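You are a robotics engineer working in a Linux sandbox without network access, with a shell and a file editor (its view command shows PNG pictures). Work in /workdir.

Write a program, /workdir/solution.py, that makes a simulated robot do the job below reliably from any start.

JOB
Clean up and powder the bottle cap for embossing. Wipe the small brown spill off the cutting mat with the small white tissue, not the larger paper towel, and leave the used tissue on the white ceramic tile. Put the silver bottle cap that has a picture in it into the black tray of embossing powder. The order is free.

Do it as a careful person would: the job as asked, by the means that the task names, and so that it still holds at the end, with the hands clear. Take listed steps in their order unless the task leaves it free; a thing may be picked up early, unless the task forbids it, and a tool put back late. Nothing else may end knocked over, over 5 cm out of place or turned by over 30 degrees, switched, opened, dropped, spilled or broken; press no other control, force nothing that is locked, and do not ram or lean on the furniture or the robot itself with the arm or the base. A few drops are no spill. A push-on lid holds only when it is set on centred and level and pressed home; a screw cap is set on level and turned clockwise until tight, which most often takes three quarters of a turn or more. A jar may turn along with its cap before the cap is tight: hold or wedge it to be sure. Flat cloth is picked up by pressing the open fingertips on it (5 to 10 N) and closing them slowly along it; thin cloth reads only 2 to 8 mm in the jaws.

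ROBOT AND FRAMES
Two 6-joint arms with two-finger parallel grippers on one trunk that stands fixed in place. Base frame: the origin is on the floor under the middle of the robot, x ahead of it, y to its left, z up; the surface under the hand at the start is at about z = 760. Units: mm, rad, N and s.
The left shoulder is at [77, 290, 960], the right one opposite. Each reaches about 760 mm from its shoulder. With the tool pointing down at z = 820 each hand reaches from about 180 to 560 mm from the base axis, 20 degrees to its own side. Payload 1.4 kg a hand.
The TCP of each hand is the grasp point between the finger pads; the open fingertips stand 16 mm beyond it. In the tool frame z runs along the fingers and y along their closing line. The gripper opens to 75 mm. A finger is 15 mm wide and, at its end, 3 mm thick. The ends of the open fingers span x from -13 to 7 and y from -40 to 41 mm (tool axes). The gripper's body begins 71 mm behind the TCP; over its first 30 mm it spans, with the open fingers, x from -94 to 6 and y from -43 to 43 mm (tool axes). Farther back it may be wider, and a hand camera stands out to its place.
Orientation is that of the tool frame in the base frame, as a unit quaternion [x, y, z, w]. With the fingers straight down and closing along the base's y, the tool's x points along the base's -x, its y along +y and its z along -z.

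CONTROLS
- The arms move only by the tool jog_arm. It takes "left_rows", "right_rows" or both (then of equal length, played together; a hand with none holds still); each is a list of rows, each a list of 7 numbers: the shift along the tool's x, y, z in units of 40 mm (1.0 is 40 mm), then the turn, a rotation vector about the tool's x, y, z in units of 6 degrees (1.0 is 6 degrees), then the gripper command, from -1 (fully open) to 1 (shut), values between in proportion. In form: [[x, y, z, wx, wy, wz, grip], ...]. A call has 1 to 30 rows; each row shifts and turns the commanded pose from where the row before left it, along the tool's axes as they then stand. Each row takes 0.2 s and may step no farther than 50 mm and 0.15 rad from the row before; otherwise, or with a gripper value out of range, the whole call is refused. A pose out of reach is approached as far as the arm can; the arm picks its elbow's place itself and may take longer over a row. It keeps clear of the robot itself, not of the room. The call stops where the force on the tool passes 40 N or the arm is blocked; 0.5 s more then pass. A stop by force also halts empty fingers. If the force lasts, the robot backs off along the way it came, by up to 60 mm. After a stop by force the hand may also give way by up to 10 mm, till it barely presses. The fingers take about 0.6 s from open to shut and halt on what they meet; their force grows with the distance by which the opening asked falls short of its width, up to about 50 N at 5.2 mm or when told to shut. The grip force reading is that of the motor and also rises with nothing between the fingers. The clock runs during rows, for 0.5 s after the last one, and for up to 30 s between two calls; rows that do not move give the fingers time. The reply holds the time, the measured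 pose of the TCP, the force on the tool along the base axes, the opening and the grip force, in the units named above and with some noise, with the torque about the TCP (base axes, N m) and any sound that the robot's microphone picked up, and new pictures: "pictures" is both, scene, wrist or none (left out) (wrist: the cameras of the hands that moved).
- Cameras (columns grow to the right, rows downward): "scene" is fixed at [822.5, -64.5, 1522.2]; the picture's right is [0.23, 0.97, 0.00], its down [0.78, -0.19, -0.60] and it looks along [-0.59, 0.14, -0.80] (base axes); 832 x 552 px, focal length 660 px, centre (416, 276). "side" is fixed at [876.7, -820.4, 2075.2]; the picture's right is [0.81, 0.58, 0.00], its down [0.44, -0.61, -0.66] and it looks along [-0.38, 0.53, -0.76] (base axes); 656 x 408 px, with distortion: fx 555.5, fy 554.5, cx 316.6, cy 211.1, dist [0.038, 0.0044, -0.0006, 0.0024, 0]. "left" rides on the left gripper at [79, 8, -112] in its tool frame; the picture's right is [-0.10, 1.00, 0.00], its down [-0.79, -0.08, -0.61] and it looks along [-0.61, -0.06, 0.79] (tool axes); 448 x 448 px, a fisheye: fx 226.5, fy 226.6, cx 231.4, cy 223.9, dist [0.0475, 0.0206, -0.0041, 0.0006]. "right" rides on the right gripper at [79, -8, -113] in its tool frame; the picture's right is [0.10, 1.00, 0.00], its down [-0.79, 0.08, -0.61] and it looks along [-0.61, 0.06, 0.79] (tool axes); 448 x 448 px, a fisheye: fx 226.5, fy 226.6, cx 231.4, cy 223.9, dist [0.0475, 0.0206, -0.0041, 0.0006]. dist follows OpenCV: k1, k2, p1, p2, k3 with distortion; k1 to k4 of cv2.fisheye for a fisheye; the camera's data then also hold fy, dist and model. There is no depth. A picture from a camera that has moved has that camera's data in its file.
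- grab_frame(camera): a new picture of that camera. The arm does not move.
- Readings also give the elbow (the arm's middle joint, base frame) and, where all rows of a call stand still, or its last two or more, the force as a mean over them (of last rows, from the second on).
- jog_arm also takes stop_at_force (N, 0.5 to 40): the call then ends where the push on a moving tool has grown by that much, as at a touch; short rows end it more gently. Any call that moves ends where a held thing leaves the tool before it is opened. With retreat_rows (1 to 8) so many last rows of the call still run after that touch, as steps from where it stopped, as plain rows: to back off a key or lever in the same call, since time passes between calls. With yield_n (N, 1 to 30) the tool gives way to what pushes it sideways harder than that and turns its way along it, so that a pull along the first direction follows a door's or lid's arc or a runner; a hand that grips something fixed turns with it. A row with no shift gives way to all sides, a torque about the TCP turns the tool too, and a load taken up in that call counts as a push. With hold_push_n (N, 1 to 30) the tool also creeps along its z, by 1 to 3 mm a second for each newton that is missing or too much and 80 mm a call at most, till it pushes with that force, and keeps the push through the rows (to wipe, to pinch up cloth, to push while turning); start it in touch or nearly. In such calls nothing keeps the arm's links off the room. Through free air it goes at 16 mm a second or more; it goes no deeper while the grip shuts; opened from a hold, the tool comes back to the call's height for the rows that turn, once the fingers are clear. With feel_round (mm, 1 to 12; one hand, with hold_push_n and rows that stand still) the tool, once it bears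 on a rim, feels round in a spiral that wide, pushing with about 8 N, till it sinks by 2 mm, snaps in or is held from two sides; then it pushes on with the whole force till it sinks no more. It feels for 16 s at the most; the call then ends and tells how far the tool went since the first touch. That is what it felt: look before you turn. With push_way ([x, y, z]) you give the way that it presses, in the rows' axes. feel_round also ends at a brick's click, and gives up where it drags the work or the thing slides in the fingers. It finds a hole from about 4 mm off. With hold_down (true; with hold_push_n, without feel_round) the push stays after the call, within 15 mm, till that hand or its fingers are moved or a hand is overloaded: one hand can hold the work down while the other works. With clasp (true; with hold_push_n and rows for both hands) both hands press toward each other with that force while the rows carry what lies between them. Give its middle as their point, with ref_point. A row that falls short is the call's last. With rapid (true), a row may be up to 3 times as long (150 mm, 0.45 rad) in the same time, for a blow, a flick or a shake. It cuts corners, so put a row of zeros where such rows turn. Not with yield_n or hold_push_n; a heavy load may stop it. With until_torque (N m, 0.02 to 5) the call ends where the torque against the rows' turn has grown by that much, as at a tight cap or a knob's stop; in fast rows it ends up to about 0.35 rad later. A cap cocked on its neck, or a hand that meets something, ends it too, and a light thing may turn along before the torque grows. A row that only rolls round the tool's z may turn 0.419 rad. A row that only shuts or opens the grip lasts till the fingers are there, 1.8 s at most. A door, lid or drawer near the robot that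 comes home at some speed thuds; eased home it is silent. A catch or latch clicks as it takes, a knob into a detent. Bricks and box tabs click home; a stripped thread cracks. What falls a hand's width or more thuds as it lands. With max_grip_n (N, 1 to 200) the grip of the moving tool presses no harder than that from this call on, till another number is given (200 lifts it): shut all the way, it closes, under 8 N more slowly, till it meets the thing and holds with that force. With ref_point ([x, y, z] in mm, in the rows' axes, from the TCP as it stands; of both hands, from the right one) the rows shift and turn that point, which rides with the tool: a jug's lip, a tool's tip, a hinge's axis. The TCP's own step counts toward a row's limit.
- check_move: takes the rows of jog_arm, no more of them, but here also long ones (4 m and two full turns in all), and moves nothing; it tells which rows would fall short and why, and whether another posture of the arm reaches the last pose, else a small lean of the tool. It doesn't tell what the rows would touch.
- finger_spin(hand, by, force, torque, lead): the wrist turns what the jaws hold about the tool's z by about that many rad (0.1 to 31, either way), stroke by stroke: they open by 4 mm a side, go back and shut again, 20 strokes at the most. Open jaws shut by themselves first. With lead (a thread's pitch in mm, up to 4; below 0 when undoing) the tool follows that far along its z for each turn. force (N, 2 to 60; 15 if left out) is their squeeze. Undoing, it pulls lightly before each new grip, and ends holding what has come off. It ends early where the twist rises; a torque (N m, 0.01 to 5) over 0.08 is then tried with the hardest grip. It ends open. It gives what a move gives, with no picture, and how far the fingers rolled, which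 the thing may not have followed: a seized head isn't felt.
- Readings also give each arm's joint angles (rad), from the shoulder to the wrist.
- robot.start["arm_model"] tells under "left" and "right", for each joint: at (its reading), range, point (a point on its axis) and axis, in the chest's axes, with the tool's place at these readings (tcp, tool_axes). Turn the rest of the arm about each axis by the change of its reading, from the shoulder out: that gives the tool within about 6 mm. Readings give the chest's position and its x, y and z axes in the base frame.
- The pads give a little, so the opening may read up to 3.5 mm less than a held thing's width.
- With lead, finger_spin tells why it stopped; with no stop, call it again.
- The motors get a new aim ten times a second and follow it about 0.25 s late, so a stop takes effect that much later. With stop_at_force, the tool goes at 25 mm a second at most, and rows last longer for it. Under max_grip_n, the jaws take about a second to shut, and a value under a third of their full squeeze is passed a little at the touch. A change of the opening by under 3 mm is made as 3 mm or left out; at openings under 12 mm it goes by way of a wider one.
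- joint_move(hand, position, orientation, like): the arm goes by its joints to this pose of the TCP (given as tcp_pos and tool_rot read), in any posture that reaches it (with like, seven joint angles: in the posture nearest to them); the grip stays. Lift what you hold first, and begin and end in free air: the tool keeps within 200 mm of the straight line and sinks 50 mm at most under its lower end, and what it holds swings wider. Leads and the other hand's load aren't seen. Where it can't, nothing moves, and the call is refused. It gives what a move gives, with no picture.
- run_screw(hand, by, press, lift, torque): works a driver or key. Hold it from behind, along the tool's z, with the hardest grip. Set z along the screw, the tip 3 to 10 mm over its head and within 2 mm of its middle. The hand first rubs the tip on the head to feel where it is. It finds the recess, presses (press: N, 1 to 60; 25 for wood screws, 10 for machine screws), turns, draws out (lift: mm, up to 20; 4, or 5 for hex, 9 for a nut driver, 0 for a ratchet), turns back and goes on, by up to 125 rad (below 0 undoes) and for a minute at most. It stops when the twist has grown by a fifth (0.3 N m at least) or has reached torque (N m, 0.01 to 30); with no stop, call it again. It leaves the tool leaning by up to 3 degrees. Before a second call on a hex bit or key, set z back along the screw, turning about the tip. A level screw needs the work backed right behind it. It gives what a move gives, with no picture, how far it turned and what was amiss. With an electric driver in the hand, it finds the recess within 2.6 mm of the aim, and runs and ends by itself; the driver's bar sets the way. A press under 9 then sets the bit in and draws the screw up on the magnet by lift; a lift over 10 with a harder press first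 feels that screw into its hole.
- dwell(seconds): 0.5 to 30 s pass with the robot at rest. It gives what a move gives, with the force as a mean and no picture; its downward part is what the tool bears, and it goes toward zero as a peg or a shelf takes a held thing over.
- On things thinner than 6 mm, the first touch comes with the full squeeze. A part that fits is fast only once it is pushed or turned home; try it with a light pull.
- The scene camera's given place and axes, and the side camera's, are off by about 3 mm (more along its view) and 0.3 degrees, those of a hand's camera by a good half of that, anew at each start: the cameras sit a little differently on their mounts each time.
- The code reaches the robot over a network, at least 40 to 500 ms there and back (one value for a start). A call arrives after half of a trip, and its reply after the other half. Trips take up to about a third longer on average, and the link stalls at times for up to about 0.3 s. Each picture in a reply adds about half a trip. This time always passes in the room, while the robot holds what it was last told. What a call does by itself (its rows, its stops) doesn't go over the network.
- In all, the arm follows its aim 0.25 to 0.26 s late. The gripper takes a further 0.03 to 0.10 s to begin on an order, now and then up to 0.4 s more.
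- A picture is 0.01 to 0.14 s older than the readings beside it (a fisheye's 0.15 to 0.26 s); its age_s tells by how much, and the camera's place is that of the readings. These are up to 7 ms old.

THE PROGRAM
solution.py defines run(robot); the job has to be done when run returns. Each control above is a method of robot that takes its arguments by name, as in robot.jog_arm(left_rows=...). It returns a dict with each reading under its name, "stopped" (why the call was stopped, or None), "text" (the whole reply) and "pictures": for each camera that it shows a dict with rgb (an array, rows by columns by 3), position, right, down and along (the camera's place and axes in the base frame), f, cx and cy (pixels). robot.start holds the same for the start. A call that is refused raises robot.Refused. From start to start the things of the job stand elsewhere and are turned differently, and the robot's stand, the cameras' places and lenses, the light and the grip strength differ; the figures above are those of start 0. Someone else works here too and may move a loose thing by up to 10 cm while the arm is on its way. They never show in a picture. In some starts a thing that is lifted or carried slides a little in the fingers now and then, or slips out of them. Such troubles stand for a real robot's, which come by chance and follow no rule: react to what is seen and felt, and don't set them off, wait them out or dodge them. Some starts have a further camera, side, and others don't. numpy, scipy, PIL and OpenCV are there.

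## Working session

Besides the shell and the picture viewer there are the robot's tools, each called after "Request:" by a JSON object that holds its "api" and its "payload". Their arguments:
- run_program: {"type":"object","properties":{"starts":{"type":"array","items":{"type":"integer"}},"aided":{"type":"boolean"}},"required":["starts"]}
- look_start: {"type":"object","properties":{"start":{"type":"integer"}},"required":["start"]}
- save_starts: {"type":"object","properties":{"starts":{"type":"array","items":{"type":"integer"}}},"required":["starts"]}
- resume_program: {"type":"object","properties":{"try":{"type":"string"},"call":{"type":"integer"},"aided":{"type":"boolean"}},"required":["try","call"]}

Start 0 reads:
time: 0.0
left_tcp_pos: [307.1, 126.2, 995.8]
left_tool_rot: [0.002, 1.0, -0.004, -0.003]
left_wrist_force: [-0.3, -1.1, 0.5]
left_moment: [0.02, -0.01, -0.02]
left_finger_gap: 75.0
left_gripper_force: 0.1
left_joint angles: [0.534, 0.26, 0.0, 1.47, 1.414, 1.562, 0.531]
left_elbow: [136.1, 255.1, 1215.0]
right_tcp_pos: [300.7, -141.4, 995.4]
right_tool_rot: [-0.002, 1.0, 0.004, -0.001]
right_wrist_force: [0.4, -0.5, 0.2]
right_moment: [0.02, 0.03, 0.03]
right_finger_gap: 75.0
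right_gripper_force: 0.2
right_joint angles: [0.504, 0.206, 0.0, 1.538, 1.398, 1.564, 0.501]
right_elbow: [124.9, -264.1, 1218.0]
chest position: [-0.1, 0.1, 960.0]
chest axes: [[1.0, -0.0002, 0.0], [0.0002, 1.0, 0.0], [0.0, 0.0, 1.0]]
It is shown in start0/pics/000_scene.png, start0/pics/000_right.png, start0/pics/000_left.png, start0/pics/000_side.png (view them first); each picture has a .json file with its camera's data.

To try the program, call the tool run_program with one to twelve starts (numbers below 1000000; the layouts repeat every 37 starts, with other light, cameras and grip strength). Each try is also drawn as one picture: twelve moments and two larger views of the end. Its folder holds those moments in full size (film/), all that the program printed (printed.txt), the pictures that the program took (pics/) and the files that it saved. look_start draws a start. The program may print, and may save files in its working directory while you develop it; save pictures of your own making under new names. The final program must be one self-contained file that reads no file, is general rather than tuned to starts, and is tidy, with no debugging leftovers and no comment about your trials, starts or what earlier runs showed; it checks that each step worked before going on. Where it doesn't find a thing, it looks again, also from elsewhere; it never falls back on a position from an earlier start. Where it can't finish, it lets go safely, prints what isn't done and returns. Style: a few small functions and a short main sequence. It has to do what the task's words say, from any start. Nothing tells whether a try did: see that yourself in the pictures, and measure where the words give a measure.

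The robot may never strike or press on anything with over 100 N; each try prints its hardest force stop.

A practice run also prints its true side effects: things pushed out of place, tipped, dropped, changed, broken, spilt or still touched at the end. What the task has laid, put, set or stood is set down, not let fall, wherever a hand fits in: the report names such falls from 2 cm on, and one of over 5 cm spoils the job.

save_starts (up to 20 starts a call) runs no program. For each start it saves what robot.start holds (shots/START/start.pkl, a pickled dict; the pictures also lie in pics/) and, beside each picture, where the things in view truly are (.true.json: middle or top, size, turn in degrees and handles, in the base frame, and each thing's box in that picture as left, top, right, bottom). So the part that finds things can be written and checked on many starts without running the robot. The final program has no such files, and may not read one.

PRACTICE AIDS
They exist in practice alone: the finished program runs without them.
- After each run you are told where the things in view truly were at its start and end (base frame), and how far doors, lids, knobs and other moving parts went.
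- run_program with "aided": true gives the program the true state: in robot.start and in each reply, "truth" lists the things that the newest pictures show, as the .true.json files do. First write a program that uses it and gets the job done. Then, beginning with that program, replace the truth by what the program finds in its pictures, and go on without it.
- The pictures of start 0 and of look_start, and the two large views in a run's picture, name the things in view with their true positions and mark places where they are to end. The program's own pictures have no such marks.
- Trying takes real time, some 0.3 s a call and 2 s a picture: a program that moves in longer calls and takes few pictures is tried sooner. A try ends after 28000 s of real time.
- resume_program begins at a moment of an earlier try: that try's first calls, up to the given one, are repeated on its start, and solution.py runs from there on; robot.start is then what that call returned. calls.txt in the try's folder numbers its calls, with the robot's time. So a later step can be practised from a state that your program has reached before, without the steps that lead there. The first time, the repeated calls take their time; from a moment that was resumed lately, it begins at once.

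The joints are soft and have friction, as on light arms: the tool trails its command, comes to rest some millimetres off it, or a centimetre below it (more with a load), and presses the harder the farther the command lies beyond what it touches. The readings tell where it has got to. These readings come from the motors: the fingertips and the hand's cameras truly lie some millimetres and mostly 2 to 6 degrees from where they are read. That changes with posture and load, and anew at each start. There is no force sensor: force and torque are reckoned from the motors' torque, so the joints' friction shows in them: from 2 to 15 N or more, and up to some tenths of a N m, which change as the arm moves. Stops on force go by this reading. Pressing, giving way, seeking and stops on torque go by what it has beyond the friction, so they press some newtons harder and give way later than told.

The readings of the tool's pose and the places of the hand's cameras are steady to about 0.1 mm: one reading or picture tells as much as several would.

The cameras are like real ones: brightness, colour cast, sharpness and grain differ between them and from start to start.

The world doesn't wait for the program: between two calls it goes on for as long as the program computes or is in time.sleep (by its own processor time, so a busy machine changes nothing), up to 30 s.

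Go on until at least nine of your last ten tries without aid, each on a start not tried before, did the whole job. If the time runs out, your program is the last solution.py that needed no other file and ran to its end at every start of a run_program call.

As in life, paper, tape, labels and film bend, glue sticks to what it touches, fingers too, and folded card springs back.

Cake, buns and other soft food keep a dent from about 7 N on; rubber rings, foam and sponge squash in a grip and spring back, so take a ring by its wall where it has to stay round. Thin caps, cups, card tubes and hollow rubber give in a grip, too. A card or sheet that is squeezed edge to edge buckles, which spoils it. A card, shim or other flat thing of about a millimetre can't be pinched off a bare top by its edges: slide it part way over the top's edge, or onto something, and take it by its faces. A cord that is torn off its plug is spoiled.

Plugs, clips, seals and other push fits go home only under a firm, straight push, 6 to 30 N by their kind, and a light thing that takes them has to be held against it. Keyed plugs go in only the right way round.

```bash
cd /workdir; ls -laR . | head -50; cat start0/pics/*.json; nproc; free -g; python3 -V; pip list 2>/dev/null
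```

```text
.:
total 16
drwxr-xr-x  4 agent agent 4096 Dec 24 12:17 .
drwxr-xr-x 22 root  root  4096 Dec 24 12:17 ..
drwxr-xr-x  2 agent agent 4096 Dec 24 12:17 pics
drwxr-xr-x  3 agent agent 4096 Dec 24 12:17 start0

./pics:
total 8
drwxr-xr-x 2 agent agent 4096 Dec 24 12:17 .
drwxr-xr-x 4 agent agent 4096 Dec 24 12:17 ..

./start0:
total 12
drwxr-xr-x 3 agent agent 4096 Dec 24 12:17 .
drwxr-xr-x 4 agent agent 4096 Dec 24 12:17 ..
drwxr-xr-x 2 agent agent 4096 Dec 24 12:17 pics

./start0/pics:
total 1616
drwxr-xr-x 2 agent agent   4096 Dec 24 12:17 .
drwxr-xr-x 3 agent agent   4096 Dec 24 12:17 ..
-rw-r--r-- 1 agent agent    274 Jan  1  1970 000_left.json
-rw-r--r-- 1 agent agent 253437 Jan  1  1970 000_left.png
-rw-r--r-- 1 agent agent    273 Jan  1  1970 000_right.json
-rw-r--r-- 1 agent agent 322654 Jan  1  1970 000_right.png
-rw-r--r-- 1 agent agent    195 Jan  1  1970 000_scene.json
-rw-r--r-- 1 agent agent 621386 Jan  1  1970 000_scene.png
-rw-r--r-- 1 agent agent    272 Jan  1  1970 000_side.json
-rw-r--r-- 1 agent agent 427234 Jan  1  1970 000_side.png
{"position": [228.2, 135.3, 1107.8], "right": [0.1014, 0.9949, -0.0087], "down": [0.7897, -0.0751, 0.6089], "along": [0.6051, -0.0687, -0.7931], "f": 226.5, "cx": 231.4, "cy": 223.9, "fy": 226.6, "dist": [0.0475, 0.0206, -0.0041, 0.0006], "model": "fisheye", "age_s": 0.181}{"position": [222.1, -150.6, 1107.5], "right": [-0.1012, 0.9948, 0.0072], "down": [0.7881, 0.0758, 0.6108], "along": [0.6072, 0.0675, -0.7917], "f": 226.5, "cx": 231.4, "cy": 223.9, "fy": 226.6, "dist": [0.0475, 0.0206, -0.0041, 0.0006], "model": "fisheye", "age_s": 0.164}{"position": [822.5, -64.5, 1522.2], "right": [0.2337, 0.9723, 0.0], "down": [0.7752, -0.1864, -0.6036], "along": [-0.5869, 0.1411, -0.7973], "f": 659.9, "cx": 416.0, "cy": 276.0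, "age_s": 0.112}{"position": [876.7, -820.4, 2075.2], "right": [0.8141, 0.5808, 0.0], "down": [0.4385, -0.6146, -0.6557], "along": [-0.3808, 0.5338, -0.755], "f": 555.5, "cx": 316.6, "cy": 211.1, "fy": 554.5, "dist": [0.038, 0.0044, -0.0006, 0.0024, 0], "model": "radial", "age_s": 0.085}2
               total        used        free      shared  buff/cache   available
Mem:               3           0           3           0           0           3
Swap:              0           0           0
Python 3.13.15
```

View /workdir/start0/pics/000_scene.png

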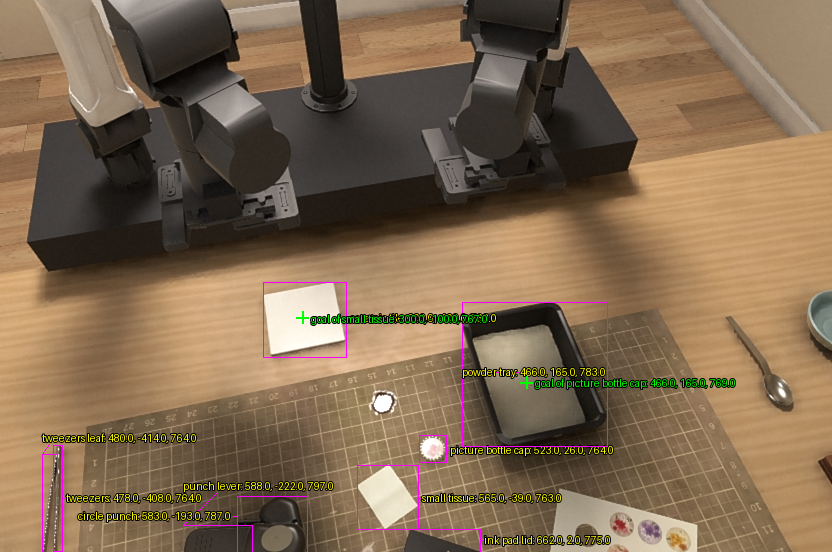

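View /workdir/start0/pics/000_right.png

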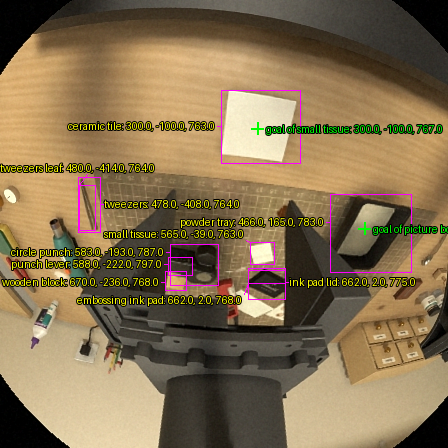

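View /workdir/start0/pics/000_left.png

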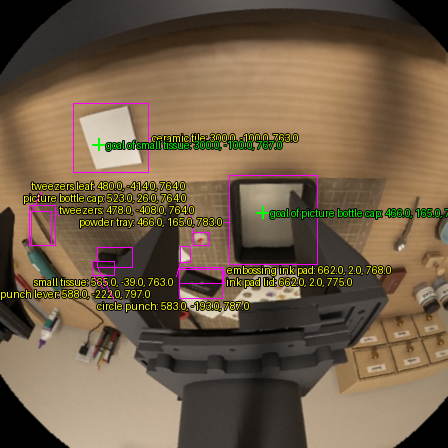

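View /workdir/start0/pics/000_side.png

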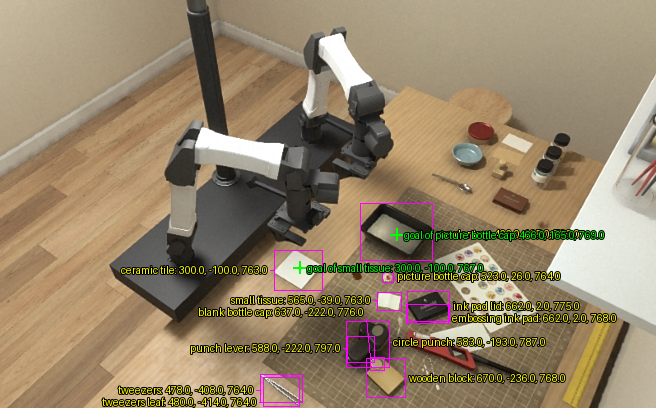

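Request:
{"api": "save_starts", "payload": {"starts": [0,1,2,3,4,5,6,7,8,9,10,11,12,13,14,15,16,17,18,19]}}

```text
shots/0: start.pkl, pics/000_scene.true.json, pics/000_right.true.json, pics/000_left.true.json, pics/000_side.true.json
shots/1: start.pkl, pics/000_scene.true.json, pics/000_right.true.json, pics/000_left.true.json, pics/000_side.true.json
shots/2: start.pkl, pics/000_scene.true.json, pics/000_right.true.json, pics/000_left.true.json, pics/000_side.true.json
shots/3: start.pkl, pics/000_scene.true.json, pics/000_right.true.json, pics/000_left.true.json, pics/000_side.true.json
shots/4: start.pkl, pics/000_scene.true.json, pics/000_right.true.json, pics/000_left.true.json, pics/000_side.true.json
shots/5: start.pkl, pics/000_scene.true.json, pics/000_right.true.json, pics/000_left.true.json, pics/000_side.true.json
shots/6: start.pkl, pics/000_scene.true.json, pics/000_right.true.json, pics/000_left.true.json, pics/000_side.true.json
shots/7: start.pkl, pics/000_scene.true.json, pics/000_right.true.json, pics/000_left.true.json, pics/000_side.true.json
shots/8: start.pkl, pics/000_scene.true.json, pics/000_right.true.json, pics/000_left.true.json, pics/000_side.true.json
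shots/9: start.pkl, pics/000_scene.true.json, pics/000_right.true.json, pics/000_left.true.json, pics/000_side.true.json
shots/10: start.pkl, pics/000_scene.true.json, pics/000_right.true.json, pics/000_left.true.json, pics/000_side.true.json
shots/11: start.pkl, pics/000_scene.true.json, pics/000_right.true.json, pics/000_left.true.json, pics/000_side.true.json
shots/12: start.pkl, pics/000_scene.true.json, pics/000_right.true.json, pics/000_left.true.json, pics/000_side.true.json
shots/13: start.pkl, pics/000_scene.true.json, pics/000_right.true.json, pics/000_left.true.json, pics/000_side.true.json
shots/14: start.pkl, pics/000_scene.true.json, pics/000_right.true.json, pics/000_left.true.json, pics/000_side.true.json
shots/15: start.pkl, pics/000_scene.true.json, pics/000_right.true.json, pics/000_left.true.json, pics/000_side.true.json
shots/16: start.pkl, pics/000_scene.true.json, pics/000_right.true.json, pics/000_left.true.json, pics/000_side.true.json
shots/17: start.pkl, pics/000_scene.true.json, pics/000_right.true.json, pics/000_left.true.json, pics/000_side.true.json
shots/18: start.pkl, pics/000_scene.true.json, pics/000_right.true.json, pics/000_left.true.json, pics/000_side.true.json
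shots/19: start.pkl, pics/000_scene.true.json, pics/000_right.true.json, pics/000_left.true.json, pics/000_side.true.json
```

```bash
cd /workdir; ls -R shots/0; for f in shots/0/pics/*.true.json; do echo $f; cat $f; echo; done; python3 -c "
import pickle
s=pickle.load(open('shots/0/start.pkl','rb'))
for k,v in s.items():
    if k=='pictures':
        for c,p in v.items(): print(c,{a:(b if a!='rgb' else b.shape) for a,b in p.items()})
    else: print(k,':',v)
"
```

```text
shots/0:
pics
start.pkl

shots/0/pics:
000_left.json
000_left.png
000_left.true.json
000_right.json
000_right.png
000_right.true.json
000_scene.json
000_scene.png
000_scene.true.json
000_side.json
000_side.png
000_side.true.json
shots/0/pics/000_left.true.json
{"time_s": 0.0, "things": [{"name": "small tissue", "centre": [565.0, -39.0, 763.0], "corners": [[601.0, -49.0, 762.0], [585.0, -7.0, 762.0], [529.0, -29.0, 762.0], [546.0, -71.0, 762.0]], "top_z": 765.0, "own_corners": [[529.0, -29.0, 762.0], [546.0, -71.0, 762.0], [601.0, -49.0, 762.0], [585.0, -7.0, 762.0]], "lies_open": 1.0, "box": [180, 246, 190, 262]}, {"name": "ceramic tile", "top": [300.0, -100.0, 767.0], "size": [90.0, 90.0], "yaw": -93.0}, {"name": "picture bottle cap", "centre": [523.0, 26.0, 764.0], "size": [33.0, 33.0, 4.0], "yaw": -7.0, "tilt": 0, "foot_top_z": [762.0, 766.0], "box": [193, 232, 209, 245]}, {"name": "powder tray", "centre": [466.0, 165.0, 783.0], "size": [170.0, 125.0, 42.0], "yaw": -1.0, "tilt": 0, "foot_top_z": [762.0, 804.0], "box": [229, 175, 317, 264]}, {"name": "ceramic tile", "centre": [300.0, -100.0, 763.0], "size": [100.0, 100.0, 7.0], "yaw": -90.0, "tilt": 0, "foot_top_z": [760.0, 767.0], "box": [73, 103, 148, 172]}, {"name": "punch lever", "centre": [588.0, -222.0, 797.0], "moves": "turns", "axis": [0.98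, -0.21, 0.0], "pivot": [593.0, -199.0, 797.0], "now": -0.0, "shut_open": [0.0, 14.0], "box": [92, 261, 114, 275]}, {"name": "circle punch", "centre": [583.0, -193.0, 787.0], "size": [128.0, 88.0, 50.0], "yaw": 78.0, "tilt": 0, "foot_top_z": [762.0, 812.0], "box": [97, 247, 132, 267]}, {"name": "tweezers", "centre": [478.0, -408.0, 764.0], "size": [124.0, 8.0, 8.0], "yaw": 0.0, "tilt": 0, "foot_top_z": [760.0, 768.0], "box": [29, 205, 55, 245]}, {"name": "tweezers leaf", "centre": [480.0, -414.0, 764.0], "moves": "turns", "axis": [0.0, 0.0, 1.0], "pivot": [425.0, -410.0, 764.0], "now": -0.0, "shut_open": [0.0, 5.0], "box": [31, 211, 51, 245]}, {"name": "blank bottle cap", "centre": [637.0, -222.0, 776.0], "size": [33.0, 33.0, 4.0], "yaw": -90.0, "tilt": 0, "foot_top_z": [774.0, 778.0]}, {"name": "ink pad lid", "centre": [662.0, 2.0, 775.0], "size": [92.0, 60.0, 11.0], "yaw": 59.0, "tilt": 0, "foot_top_z": [769.0, 780.0], "box": [179, 269, 222, 298]}, {"name": "embossing ink pad", "centre": [662.0, 2.0, 768.0], "size": [94.0, 62.0, 13.0], "yaw": 59.0, "tilt": 0, "foot_top_z": [762.0, 775.0], "box": [179, 267, 223, 283]}, {"name": "wooden block", "centre": [670.0, -236.0, 768.0], "size": [75.0, 60.0, 12.0], "yaw": -12.0, "tilt": 0, "foot_top_z": [762.0, 774.0]}]}
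shots/0/pics/000_right.true.json
{"time_s": 0.0, "things": [{"name": "small tissue", "centre": [565.0, -39.0, 763.0], "corners": [[601.0, -49.0, 762.0], [585.0, -7.0, 762.0], [529.0, -29.0, 762.0], [546.0, -71.0, 762.0]], "top_z": 765.0, "own_corners": [[529.0, -29.0, 762.0], [546.0, -71.0, 762.0], [601.0, -49.0, 762.0], [585.0, -7.0, 762.0]], "lies_open": 1.0, "box": [250, 242, 274, 264]}, {"name": "ceramic tile", "top": [300.0, -100.0, 767.0], "size": [90.0, 90.0], "yaw": -93.0}, {"name": "picture bottle cap", "centre": [523.0, 26.0, 764.0], "size": [33.0, 33.0, 4.0], "yaw": -7.0, "tilt": 0, "foot_top_z": [762.0, 766.0]}, {"name": "powder tray", "centre": [466.0, 165.0, 783.0], "size": [170.0, 125.0, 42.0], "yaw": -1.0, "tilt": 0, "foot_top_z": [762.0, 804.0], "box": [330, 194, 411, 272]}, {"name": "ceramic tile", "centre": [300.0, -100.0, 763.0], "size": [100.0, 100.0, 7.0], "yaw": -90.0, "tilt": 0, "foot_top_z": [760.0, 767.0], "box": [221, 90, 300, 163]}, {"name": "punch lever", "centre": [588.0, -222.0, 797.0], "moves": "turns", "axis": [0.98, -0.21, 0.0], "pivot": [593.0, -199.0, 797.0], "now": -0.0, "shut_open": [0.0, 14.0], "box": [168, 257, 192, 275]}, {"name": "circle punch", "centre": [583.0, -193.0, 787.0], "size": [128.0, 88.0, 50.0], "yaw": 78.0, "tilt": 0, "foot_top_z": [762.0, 812.0], "box": [170, 244, 218, 285]}, {"name": "tweezers", "centre": [478.0, -408.0, 764.0], "size": [124.0, 8.0, 8.0], "yaw": 0.0, "tilt": 0, "foot_top_z": [760.0, 768.0], "box": [78, 177, 100, 232]}, {"name": "tweezers leaf", "centre": [480.0, -414.0, 764.0], "moves": "turns", "axis": [0.0, 0.0, 1.0], "pivot": [425.0, -410.0, 764.0], "now": -0.0, "shut_open": [0.0, 5.0], "box": [79, 185, 95, 230]}, {"name": "blank bottle cap", "centre": [637.0, -222.0, 776.0], "size": [33.0, 33.0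, 4.0], "yaw": -90.0, "tilt": 0, "foot_top_z": [774.0, 778.0]}, {"name": "ink pad lid", "centre": [662.0, 2.0, 775.0], "size": [92.0, 60.0, 11.0], "yaw": 59.0, "tilt": 0, "foot_top_z": [769.0, 780.0], "box": [248, 270, 285, 299]}, {"name": "embossing ink pad", "centre": [662.0, 2.0, 768.0], "size": [94.0, 62.0, 13.0], "yaw": 59.0, "tilt": 0, "foot_top_z": [762.0, 775.0], "box": [248, 268, 285, 283]}, {"name": "wooden block", "centre": [670.0, -236.0, 768.0], "size": [75.0, 60.0, 12.0], "yaw": -12.0, "tilt": 0, "foot_top_z": [762.0, 774.0], "box": [165, 271, 186, 290]}]}
shots/0/pics/000_scene.true.json
{"time_s": 0.0, "things": [{"name": "small tissue", "centre": [565.0, -39.0, 763.0], "corners": [[601.0, -49.0, 762.0], [585.0, -7.0, 762.0], [529.0, -29.0, 762.0], [546.0, -71.0, 762.0]], "top_z": 765.0, "own_corners": [[529.0, -29.0, 762.0], [546.0, -71.0, 762.0], [601.0, -49.0, 762.0], [585.0, -7.0, 762.0]], "lies_open": 1.0, "box": [357, 465, 418, 529]}, {"name": "ceramic tile", "top": [300.0, -100.0, 767.0], "size": [90.0, 90.0], "yaw": -93.0}, {"name": "picture bottle cap", "centre": [523.0, 26.0, 764.0], "size": [33.0, 33.0, 4.0], "yaw": -7.0, "tilt": 0, "foot_top_z": [762.0, 766.0], "box": [419, 435, 446, 462]}, {"name": "powder tray", "centre": [466.0, 165.0, 783.0], "size": [170.0, 125.0, 42.0], "yaw": -1.0, "tilt": 0, "foot_top_z": [762.0, 804.0], "box": [462, 302, 607, 446]}, {"name": "ceramic tile", "centre": [300.0, -100.0, 763.0], "size": [100.0, 100.0, 7.0], "yaw": -90.0, "tilt": 0, "foot_top_z": [760.0, 767.0], "box": [263, 282, 346, 357]}, {"name": "punch lever", "centre": [588.0, -222.0, 797.0], "moves": "turns", "axis": [0.98, -0.21, 0.0], "pivot": [593.0, -199.0, 797.0], "now": -0.0, "shut_open": [0.0, 14.0], "box": [183, 525, 252, 552]}, {"name": "circle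 punch", "centre": [583.0, -193.0, 787.0], "size": [128.0, 88.0, 50.0], "yaw": 78.0, "tilt": 0, "foot_top_z": [762.0, 812.0], "box": [237, 496, 307, 552]}, {"name": "tweezers", "centre": [478.0, -408.0, 764.0], "size": [124.0, 8.0, 8.0], "yaw": 0.0, "tilt": 0, "foot_top_z": [760.0, 768.0], "box": [53, 445, 62, 551]}, {"name": "tweezers leaf", "centre": [480.0, -414.0, 764.0], "moves": "turns", "axis": [0.0, 0.0, 1.0], "pivot": [425.0, -410.0, 764.0], "now": -0.0, "shut_open": [0.0, 5.0], "box": [42, 454, 57, 552]}, {"name": "blank bottle cap", "centre": [637.0, -222.0, 776.0], "size": [33.0, 33.0, 4.0], "yaw": -90.0, "tilt": 0, "foot_top_z": [774.0, 778.0]}, {"name": "ink pad lid", "centre": [662.0, 2.0, 775.0], "size": [92.0, 60.0, 11.0], "yaw": 59.0, "tilt": 0, "foot_top_z": [769.0, 780.0], "box": [403, 529, 480, 552]}, {"name": "embossing ink pad", "centre": [662.0, 2.0, 768.0], "size": [94.0, 62.0, 13.0], "yaw": 59.0, "tilt": 0, "foot_top_z": [762.0, 775.0]}, {"name": "wooden block", "centre": [670.0, -236.0, 768.0], "size": [75.0, 60.0, 12.0], "yaw": -12.0, "tilt": 0, "foot_top_z": [762.0, 774.0]}]}
shots/0/pics/000_side.true.json
{"time_s": 0.0, "things": [{"name": "small tissue", "centre": [565.0, -39.0, 763.0], "corners": [[601.0, -49.0, 762.0], [585.0, -7.0, 762.0], [529.0, -29.0, 762.0], [546.0, -71.0, 762.0]], "top_z": 765.0, "own_corners": [[529.0, -29.0, 762.0], [546.0, -71.0, 762.0], [601.0, -49.0, 762.0], [585.0, -7.0, 762.0]], "lies_open": 1.0, "box": [377, 292, 401, 310]}, {"name": "ceramic tile", "top": [300.0, -100.0, 767.0], "size": [90.0, 90.0], "yaw": -93.0}, {"name": "picture bottle cap", "centre": [523.0, 26.0, 764.0], "size": [33.0, 33.0, 4.0], "yaw": -7.0, "tilt": 0, "foot_top_z": [762.0, 766.0], "box": [382, 272, 393, 282]}, {"name": "powder tray",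 "centre": [466.0, 165.0, 783.0], "size": [170.0, 125.0, 42.0], "yaw": -1.0, "tilt": 0, "foot_top_z": [762.0, 804.0], "box": [360, 203, 432, 260]}, {"name": "ceramic tile", "centre": [300.0, -100.0, 763.0], "size": [100.0, 100.0, 7.0], "yaw": -90.0, "tilt": 0, "foot_top_z": [760.0, 767.0], "box": [274, 250, 322, 290]}, {"name": "punch lever", "centre": [588.0, -222.0, 797.0], "moves": "turns", "axis": [0.98, -0.21, 0.0], "pivot": [593.0, -199.0, 797.0], "now": -0.0, "shut_open": [0.0, 14.0], "box": [347, 336, 374, 362]}, {"name": "circle punch", "centre": [583.0, -193.0, 787.0], "size": [128.0, 88.0, 50.0], "yaw": 78.0, "tilt": 0, "foot_top_z": [762.0, 812.0], "box": [346, 321, 389, 367]}, {"name": "tweezers", "centre": [478.0, -408.0, 764.0], "size": [124.0, 8.0, 8.0], "yaw": 0.0, "tilt": 0, "foot_top_z": [760.0, 768.0], "box": [260, 374, 302, 402]}, {"name": "tweezers leaf", "centre": [480.0, -414.0, 764.0], "moves": "turns", "axis": [0.0, 0.0, 1.0], "pivot": [425.0, -410.0, 764.0], "now": -0.0, "shut_open": [0.0, 5.0], "box": [263, 377, 299, 406]}, {"name": "blank bottle cap", "centre": [637.0, -222.0, 776.0], "size": [33.0, 33.0, 4.0], "yaw": -90.0, "tilt": 0, "foot_top_z": [774.0, 778.0], "box": [370, 357, 384, 370]}, {"name": "ink pad lid", "centre": [662.0, 2.0, 775.0], "size": [92.0, 60.0, 11.0], "yaw": 59.0, "tilt": 0, "foot_top_z": [769.0, 780.0], "box": [407, 291, 449, 321]}, {"name": "embossing ink pad", "centre": [662.0, 2.0, 768.0], "size": [94.0, 62.0, 13.0], "yaw": 59.0, "tilt": 0, "foot_top_z": [762.0, 775.0], "box": [406, 304, 448, 323]}, {"name": "wooden block", "centre": [670.0, -236.0, 768.0], "size": [75.0, 60.0, 12.0], "yaw": -12.0, "tilt": 0, "foot_top_z": [762.0, 774.0], "box": [366, 358, 405, 397]}]}
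stopped : None
text : time: 0.0
left_tcp_pos: [307.1, 126.2, 995.8]
left_tool_rot: [0.002, 1.0, -0.004, -0.003]
left_wrist_force: [-0.3, -1.1, 0.5]
left_moment: [0.02, -0.01, -0.02]
left_finger_gap: 75.0
left_gripper_force: 0.1
left_joint angles: [0.534, 0.26, 0.0, 1.47, 1.414, 1.562, 0.531]
left_elbow: [136.1, 255.1, 1215.0]
right_tcp_pos: [300.7, -141.4, 995.4]
right_tool_rot: [-0.002, 1.0, 0.004, -0.001]
right_wrist_force: [0.4, -0.5, 0.2]
right_moment: [0.02, 0.03, 0.03]
right_finger_gap: 75.0
right_gripper_force: 0.2
right_joint angles: [0.504, 0.206, 0.0, 1.538, 1.398, 1.564, 0.501]
right_elbow: [124.9, -264.1, 1218.0]
chest position: [-0.1, 0.1, 960.0]
chest axes: [[1.0, -0.0002, 0.0], [0.0002, 1.0, 0.0], [0.0, 0.0, 1.0]]
time : 0.0
left_tcp_pos : [307.1, 126.2, 995.8]
left_tool_rot : [0.002, 1.0, -0.004, -0.003]
left_wrist_force : [-0.3, -1.1, 0.5]
left_moment : [0.02, -0.01, -0.02]
left_finger_gap : 75.0
left_gripper_force : 0.1
left_joint angles : [0.534, 0.26, 0.0, 1.47, 1.414, 1.562, 0.531]
left_elbow : [136.1, 255.1, 1215.0]
right_tcp_pos : [300.7, -141.4, 995.4]
right_tool_rot : [-0.002, 1.0, 0.004, -0.001]
right_wrist_force : [0.4, -0.5, 0.2]
right_moment : [0.02, 0.03, 0.03]
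right_finger_gap : 75.0
right_gripper_force : 0.2
right_joint angles : [0.504, 0.206, 0.0, 1.538, 1.398, 1.564, 0.501]
right_elbow : [124.9, -264.1, 1218.0]
chest position : [-0.1, 0.1, 960.0]
chest axes : [[1.0, -0.0002, 0.0], [0.0002, 1.0, 0.0], [0.0, 0.0, 1.0]]
scene {'position': array([ 822.5,  -64.5, 1522.2]), 'right': array([0.2337, 0.9723, 0.    ]), 'down': array([ 0.7752, -0.1864, -0.6036]), 'along': array([-0.5869,  0.1411, -0.7973]), 'f': 659.9, 'cx': 416.0, 'cy': 276.0, 'age_s': 0.112, 'rgb': (552, 832, 3)}
right {'position': array([ 222.1, -150.6, 1107.5]), 'right': array([-0.1012,  0.9948,  0.0072]), 'down': array([0.7881, 0.0758, 0.6108]), 'along': array([ 0.6072,  0.0675, -0.7917]), 'f': 226.5, 'cx': 231.4, 'cy': 223.9, 'fy': 226.6, 'dist': array([ 0.0475,  0.0206, -0.0041,  0.0006]), 'model': 'fisheye', 'age_s': 0.164, 'rgb': (448, 448, 3)}
left {'position': array([ 228.2,  135.3, 1107.8]), 'right': array([ 0.1014,  0.9949, -0.0087]), 'down': array([ 0.7897, -0.0751,  0.6089]), 'along': array([ 0.6051, -0.0687, -0.7931]), 'f': 226.5, 'cx': 231.4, 'cy': 223.9, 'fy': 226.6, 'dist': array([ 0.0475,  0.0206, -0.0041,  0.0006]), 'model': 'fisheye', 'age_s': 0.181, 'rgb': (448, 448, 3)}
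side {'position': array([ 876.7, -820.4, 2075.2]), 'right': array([0.8141, 0.5808, 0.    ]), 'down': array([ 0.4385, -0.6146, -0.6557]), 'along': array([-0.3808,  0.5338, -0.755 ]), 'f': 555.5, 'cx': 316.6, 'cy': 211.1, 'fy': 554.5, 'dist': array([ 0.038 ,  0.0044, -0.0006,  0.0024,  0.    ]), 'model': 'radial', 'age_s': 0.085, 'rgb': (408, 656, 3)}
arm_model : {'left': {'at': [0.53407, 0.25988, 0.0, 1.46887, 1.41337, 1.56172, 0.53075], 'range': [[-2.58309, 3.01942], [-1.53589, 2.05949], [0.0, 0.0], [0.03491, 3.05433], [-1.53589, 1.53589], [0.03491, 3.10669], [-2.05949, 2.05949]], 'point': [[60.0, 300.0, -40.9], [77.2, 289.8, 0.0], [77.2, 289.8, 0.0], [135.6, 255.3, 255.1], [352.0, 127.3, 275.8], [385.9, 107.2, 201.8], [351.8, 127.1, 166.5]], 'axis': [[0.0, 0.0, -1.0], [0.5091, 0.8607, 0.0], [0.0, 0.0, 0.0], [0.5091, 0.8607, 0.0], [0.5091, 0.8607, 0.0], [0.8607, -0.5091, -0.0007], [0.0052, 0.0075, 1.0]], 'slides': [False, False, False, False, False, False, False], 'tcp': [307.1, 126.2, 35.8], 'tool_axes': [[-1.0, 0.0033, 0.0052], [0.0033, 1.0, -0.0075], [-0.0052, -0.0075, -1.0]]}, 'right': {'at': [0.50475, 0.2056, 0.0, 1.53711, 1.39731, 1.56294, 0.50056], 'range': [[-2.58309, 3.01942], [-1.53589, 2.05949], [0.0, 0.0], [0.03491, 3.05433], [-1.53589, 1.53589], [0.03491, 3.10669], [-2.05949, 2.05949]], 'point': [[60.0, -300.0, -40.9], [77.5, -290.3, 0.0], [77.5, -290.3, 0.0], [124.7, -264.2, 258.4], [344.9, -142.5, 275.6], [379.6, -123.4, 201.7], [345.0, -142.2, 166.3]], 'axis': [[0.0, 0.0, 1.0], [-0.4836, 0.8753, 0.0], [0.0, 0.0, 0.0], [-0.4836, 0.8753, 0.0], [-0.4836, 0.8753, 0.0], [-0.8753, -0.4836, -0.0016], [-0.0024, 0.0076, -1.0]], 'slides': [False, False, False, False, False, False, False], 'tcp': [300.7, -141.4, 35.4], 'tool_axes': [[-1.0, -0.0042, 0.0023], [-0.0042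, 1.0, 0.0076], [-0.0024, 0.0076, -1.0]]}}
```

View /workdir/shots/0/pics/000_scene.png

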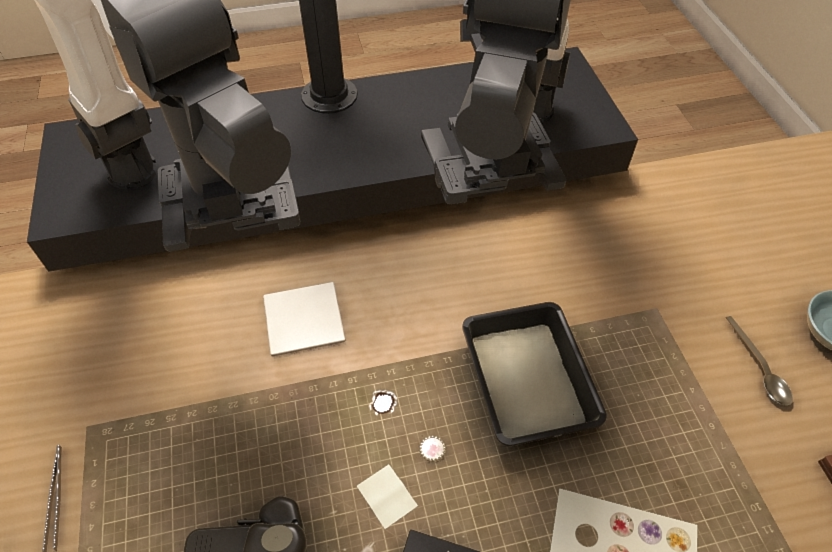

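Request:
{"api": "save_starts", "payload": {"starts": [20,21,22,23,24,25,26,27,28,29,30,31,32,33,34,35,36]}}

```text
shots/20: start.pkl, pics/000_scene.true.json, pics/000_right.true.json, pics/000_left.true.json, pics/000_side.true.json
shots/21: start.pkl, pics/000_scene.true.json, pics/000_right.true.json, pics/000_left.true.json, pics/000_side.true.json
shots/22: start.pkl, pics/000_scene.true.json, pics/000_right.true.json, pics/000_left.true.json, pics/000_side.true.json
shots/23: start.pkl, pics/000_scene.true.json, pics/000_right.true.json, pics/000_left.true.json, pics/000_side.true.json
shots/24: start.pkl, pics/000_scene.true.json, pics/000_right.true.json, pics/000_left.true.json, pics/000_side.true.json
shots/25: start.pkl, pics/000_scene.true.json, pics/000_right.true.json, pics/000_left.true.json, pics/000_side.true.json
shots/26: start.pkl, pics/000_scene.true.json, pics/000_right.true.json, pics/000_left.true.json, pics/000_side.true.json
shots/27: start.pkl, pics/000_scene.true.json, pics/000_right.true.json, pics/000_left.true.json, pics/000_side.true.json
shots/28: start.pkl, pics/000_scene.true.json, pics/000_right.true.json, pics/000_left.true.json, pics/000_side.true.json
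shots/29: start.pkl, pics/000_scene.true.json, pics/000_right.true.json, pics/000_left.true.json, pics/000_side.true.json
shots/30: start.pkl, pics/000_scene.true.json, pics/000_right.true.json, pics/000_left.true.json, pics/000_side.true.json
shots/31: start.pkl, pics/000_scene.true.json, pics/000_right.true.json, pics/000_left.true.json, pics/000_side.true.json
shots/32: start.pkl, pics/000_scene.true.json, pics/000_right.true.json, pics/000_left.true.json, pics/000_side.true.json
shots/33: start.pkl, pics/000_scene.true.json, pics/000_right.true.json, pics/000_left.true.json, pics/000_side.true.json
shots/34: start.pkl, pics/000_scene.true.json, pics/000_right.true.json, pics/000_left.true.json, pics/000_side.true.json
shots/35: start.pkl, pics/000_scene.true.json, pics/000_right.true.json, pics/000_left.true.json, pics/000_side.true.json
shots/36: start.pkl, pics/000_scene.true.json, pics/000_right.true.json, pics/000_left.true.json, pics/000_side.true.json
```

```bash
cd /workdir; mkdir -p dev; cat > dev/m.py <<'E'
import cv2, numpy as np, sys
im=cv2.imread('shots/0/pics/000_scene.png')
cv2.imwrite('dev/z0.png', cv2.resize(im[360:552,320:560],None,fx=5,fy=5,interpolation=cv2.INTER_CUBIC))
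for k in range(0,20,4):
    ims=[cv2.imread(f'shots/{i}/pics/000_scene.png') for i in range(k+1,k+5)]
    ims=[i if i is not None else np.zeros((552,832,3),np.uint8) for i in ims]
    print([i.shape for i in ims])
    ims=[cv2.resize(i,(832,552)) for i in ims]
    cv2.imwrite(f'dev/m{k}.png',np.vstack([np.hstack(ims[:2]),np.hstack(ims[2:])]))
E
python3 dev/m.py
```

```text
[(552, 832, 3), (552, 832, 3), (552, 832, 3), (552, 832, 3)]
[(552, 832, 3), (552, 832, 3), (552, 832, 3), (552, 832, 3)]
[(552, 832, 3), (552, 832, 3), (552, 832, 3), (552, 832, 3)]
[(552, 832, 3), (552, 832, 3), (552, 832, 3), (552, 832, 3)]
[(552, 832, 3), (552, 832, 3), (552, 832, 3), (552, 832, 3)]
```

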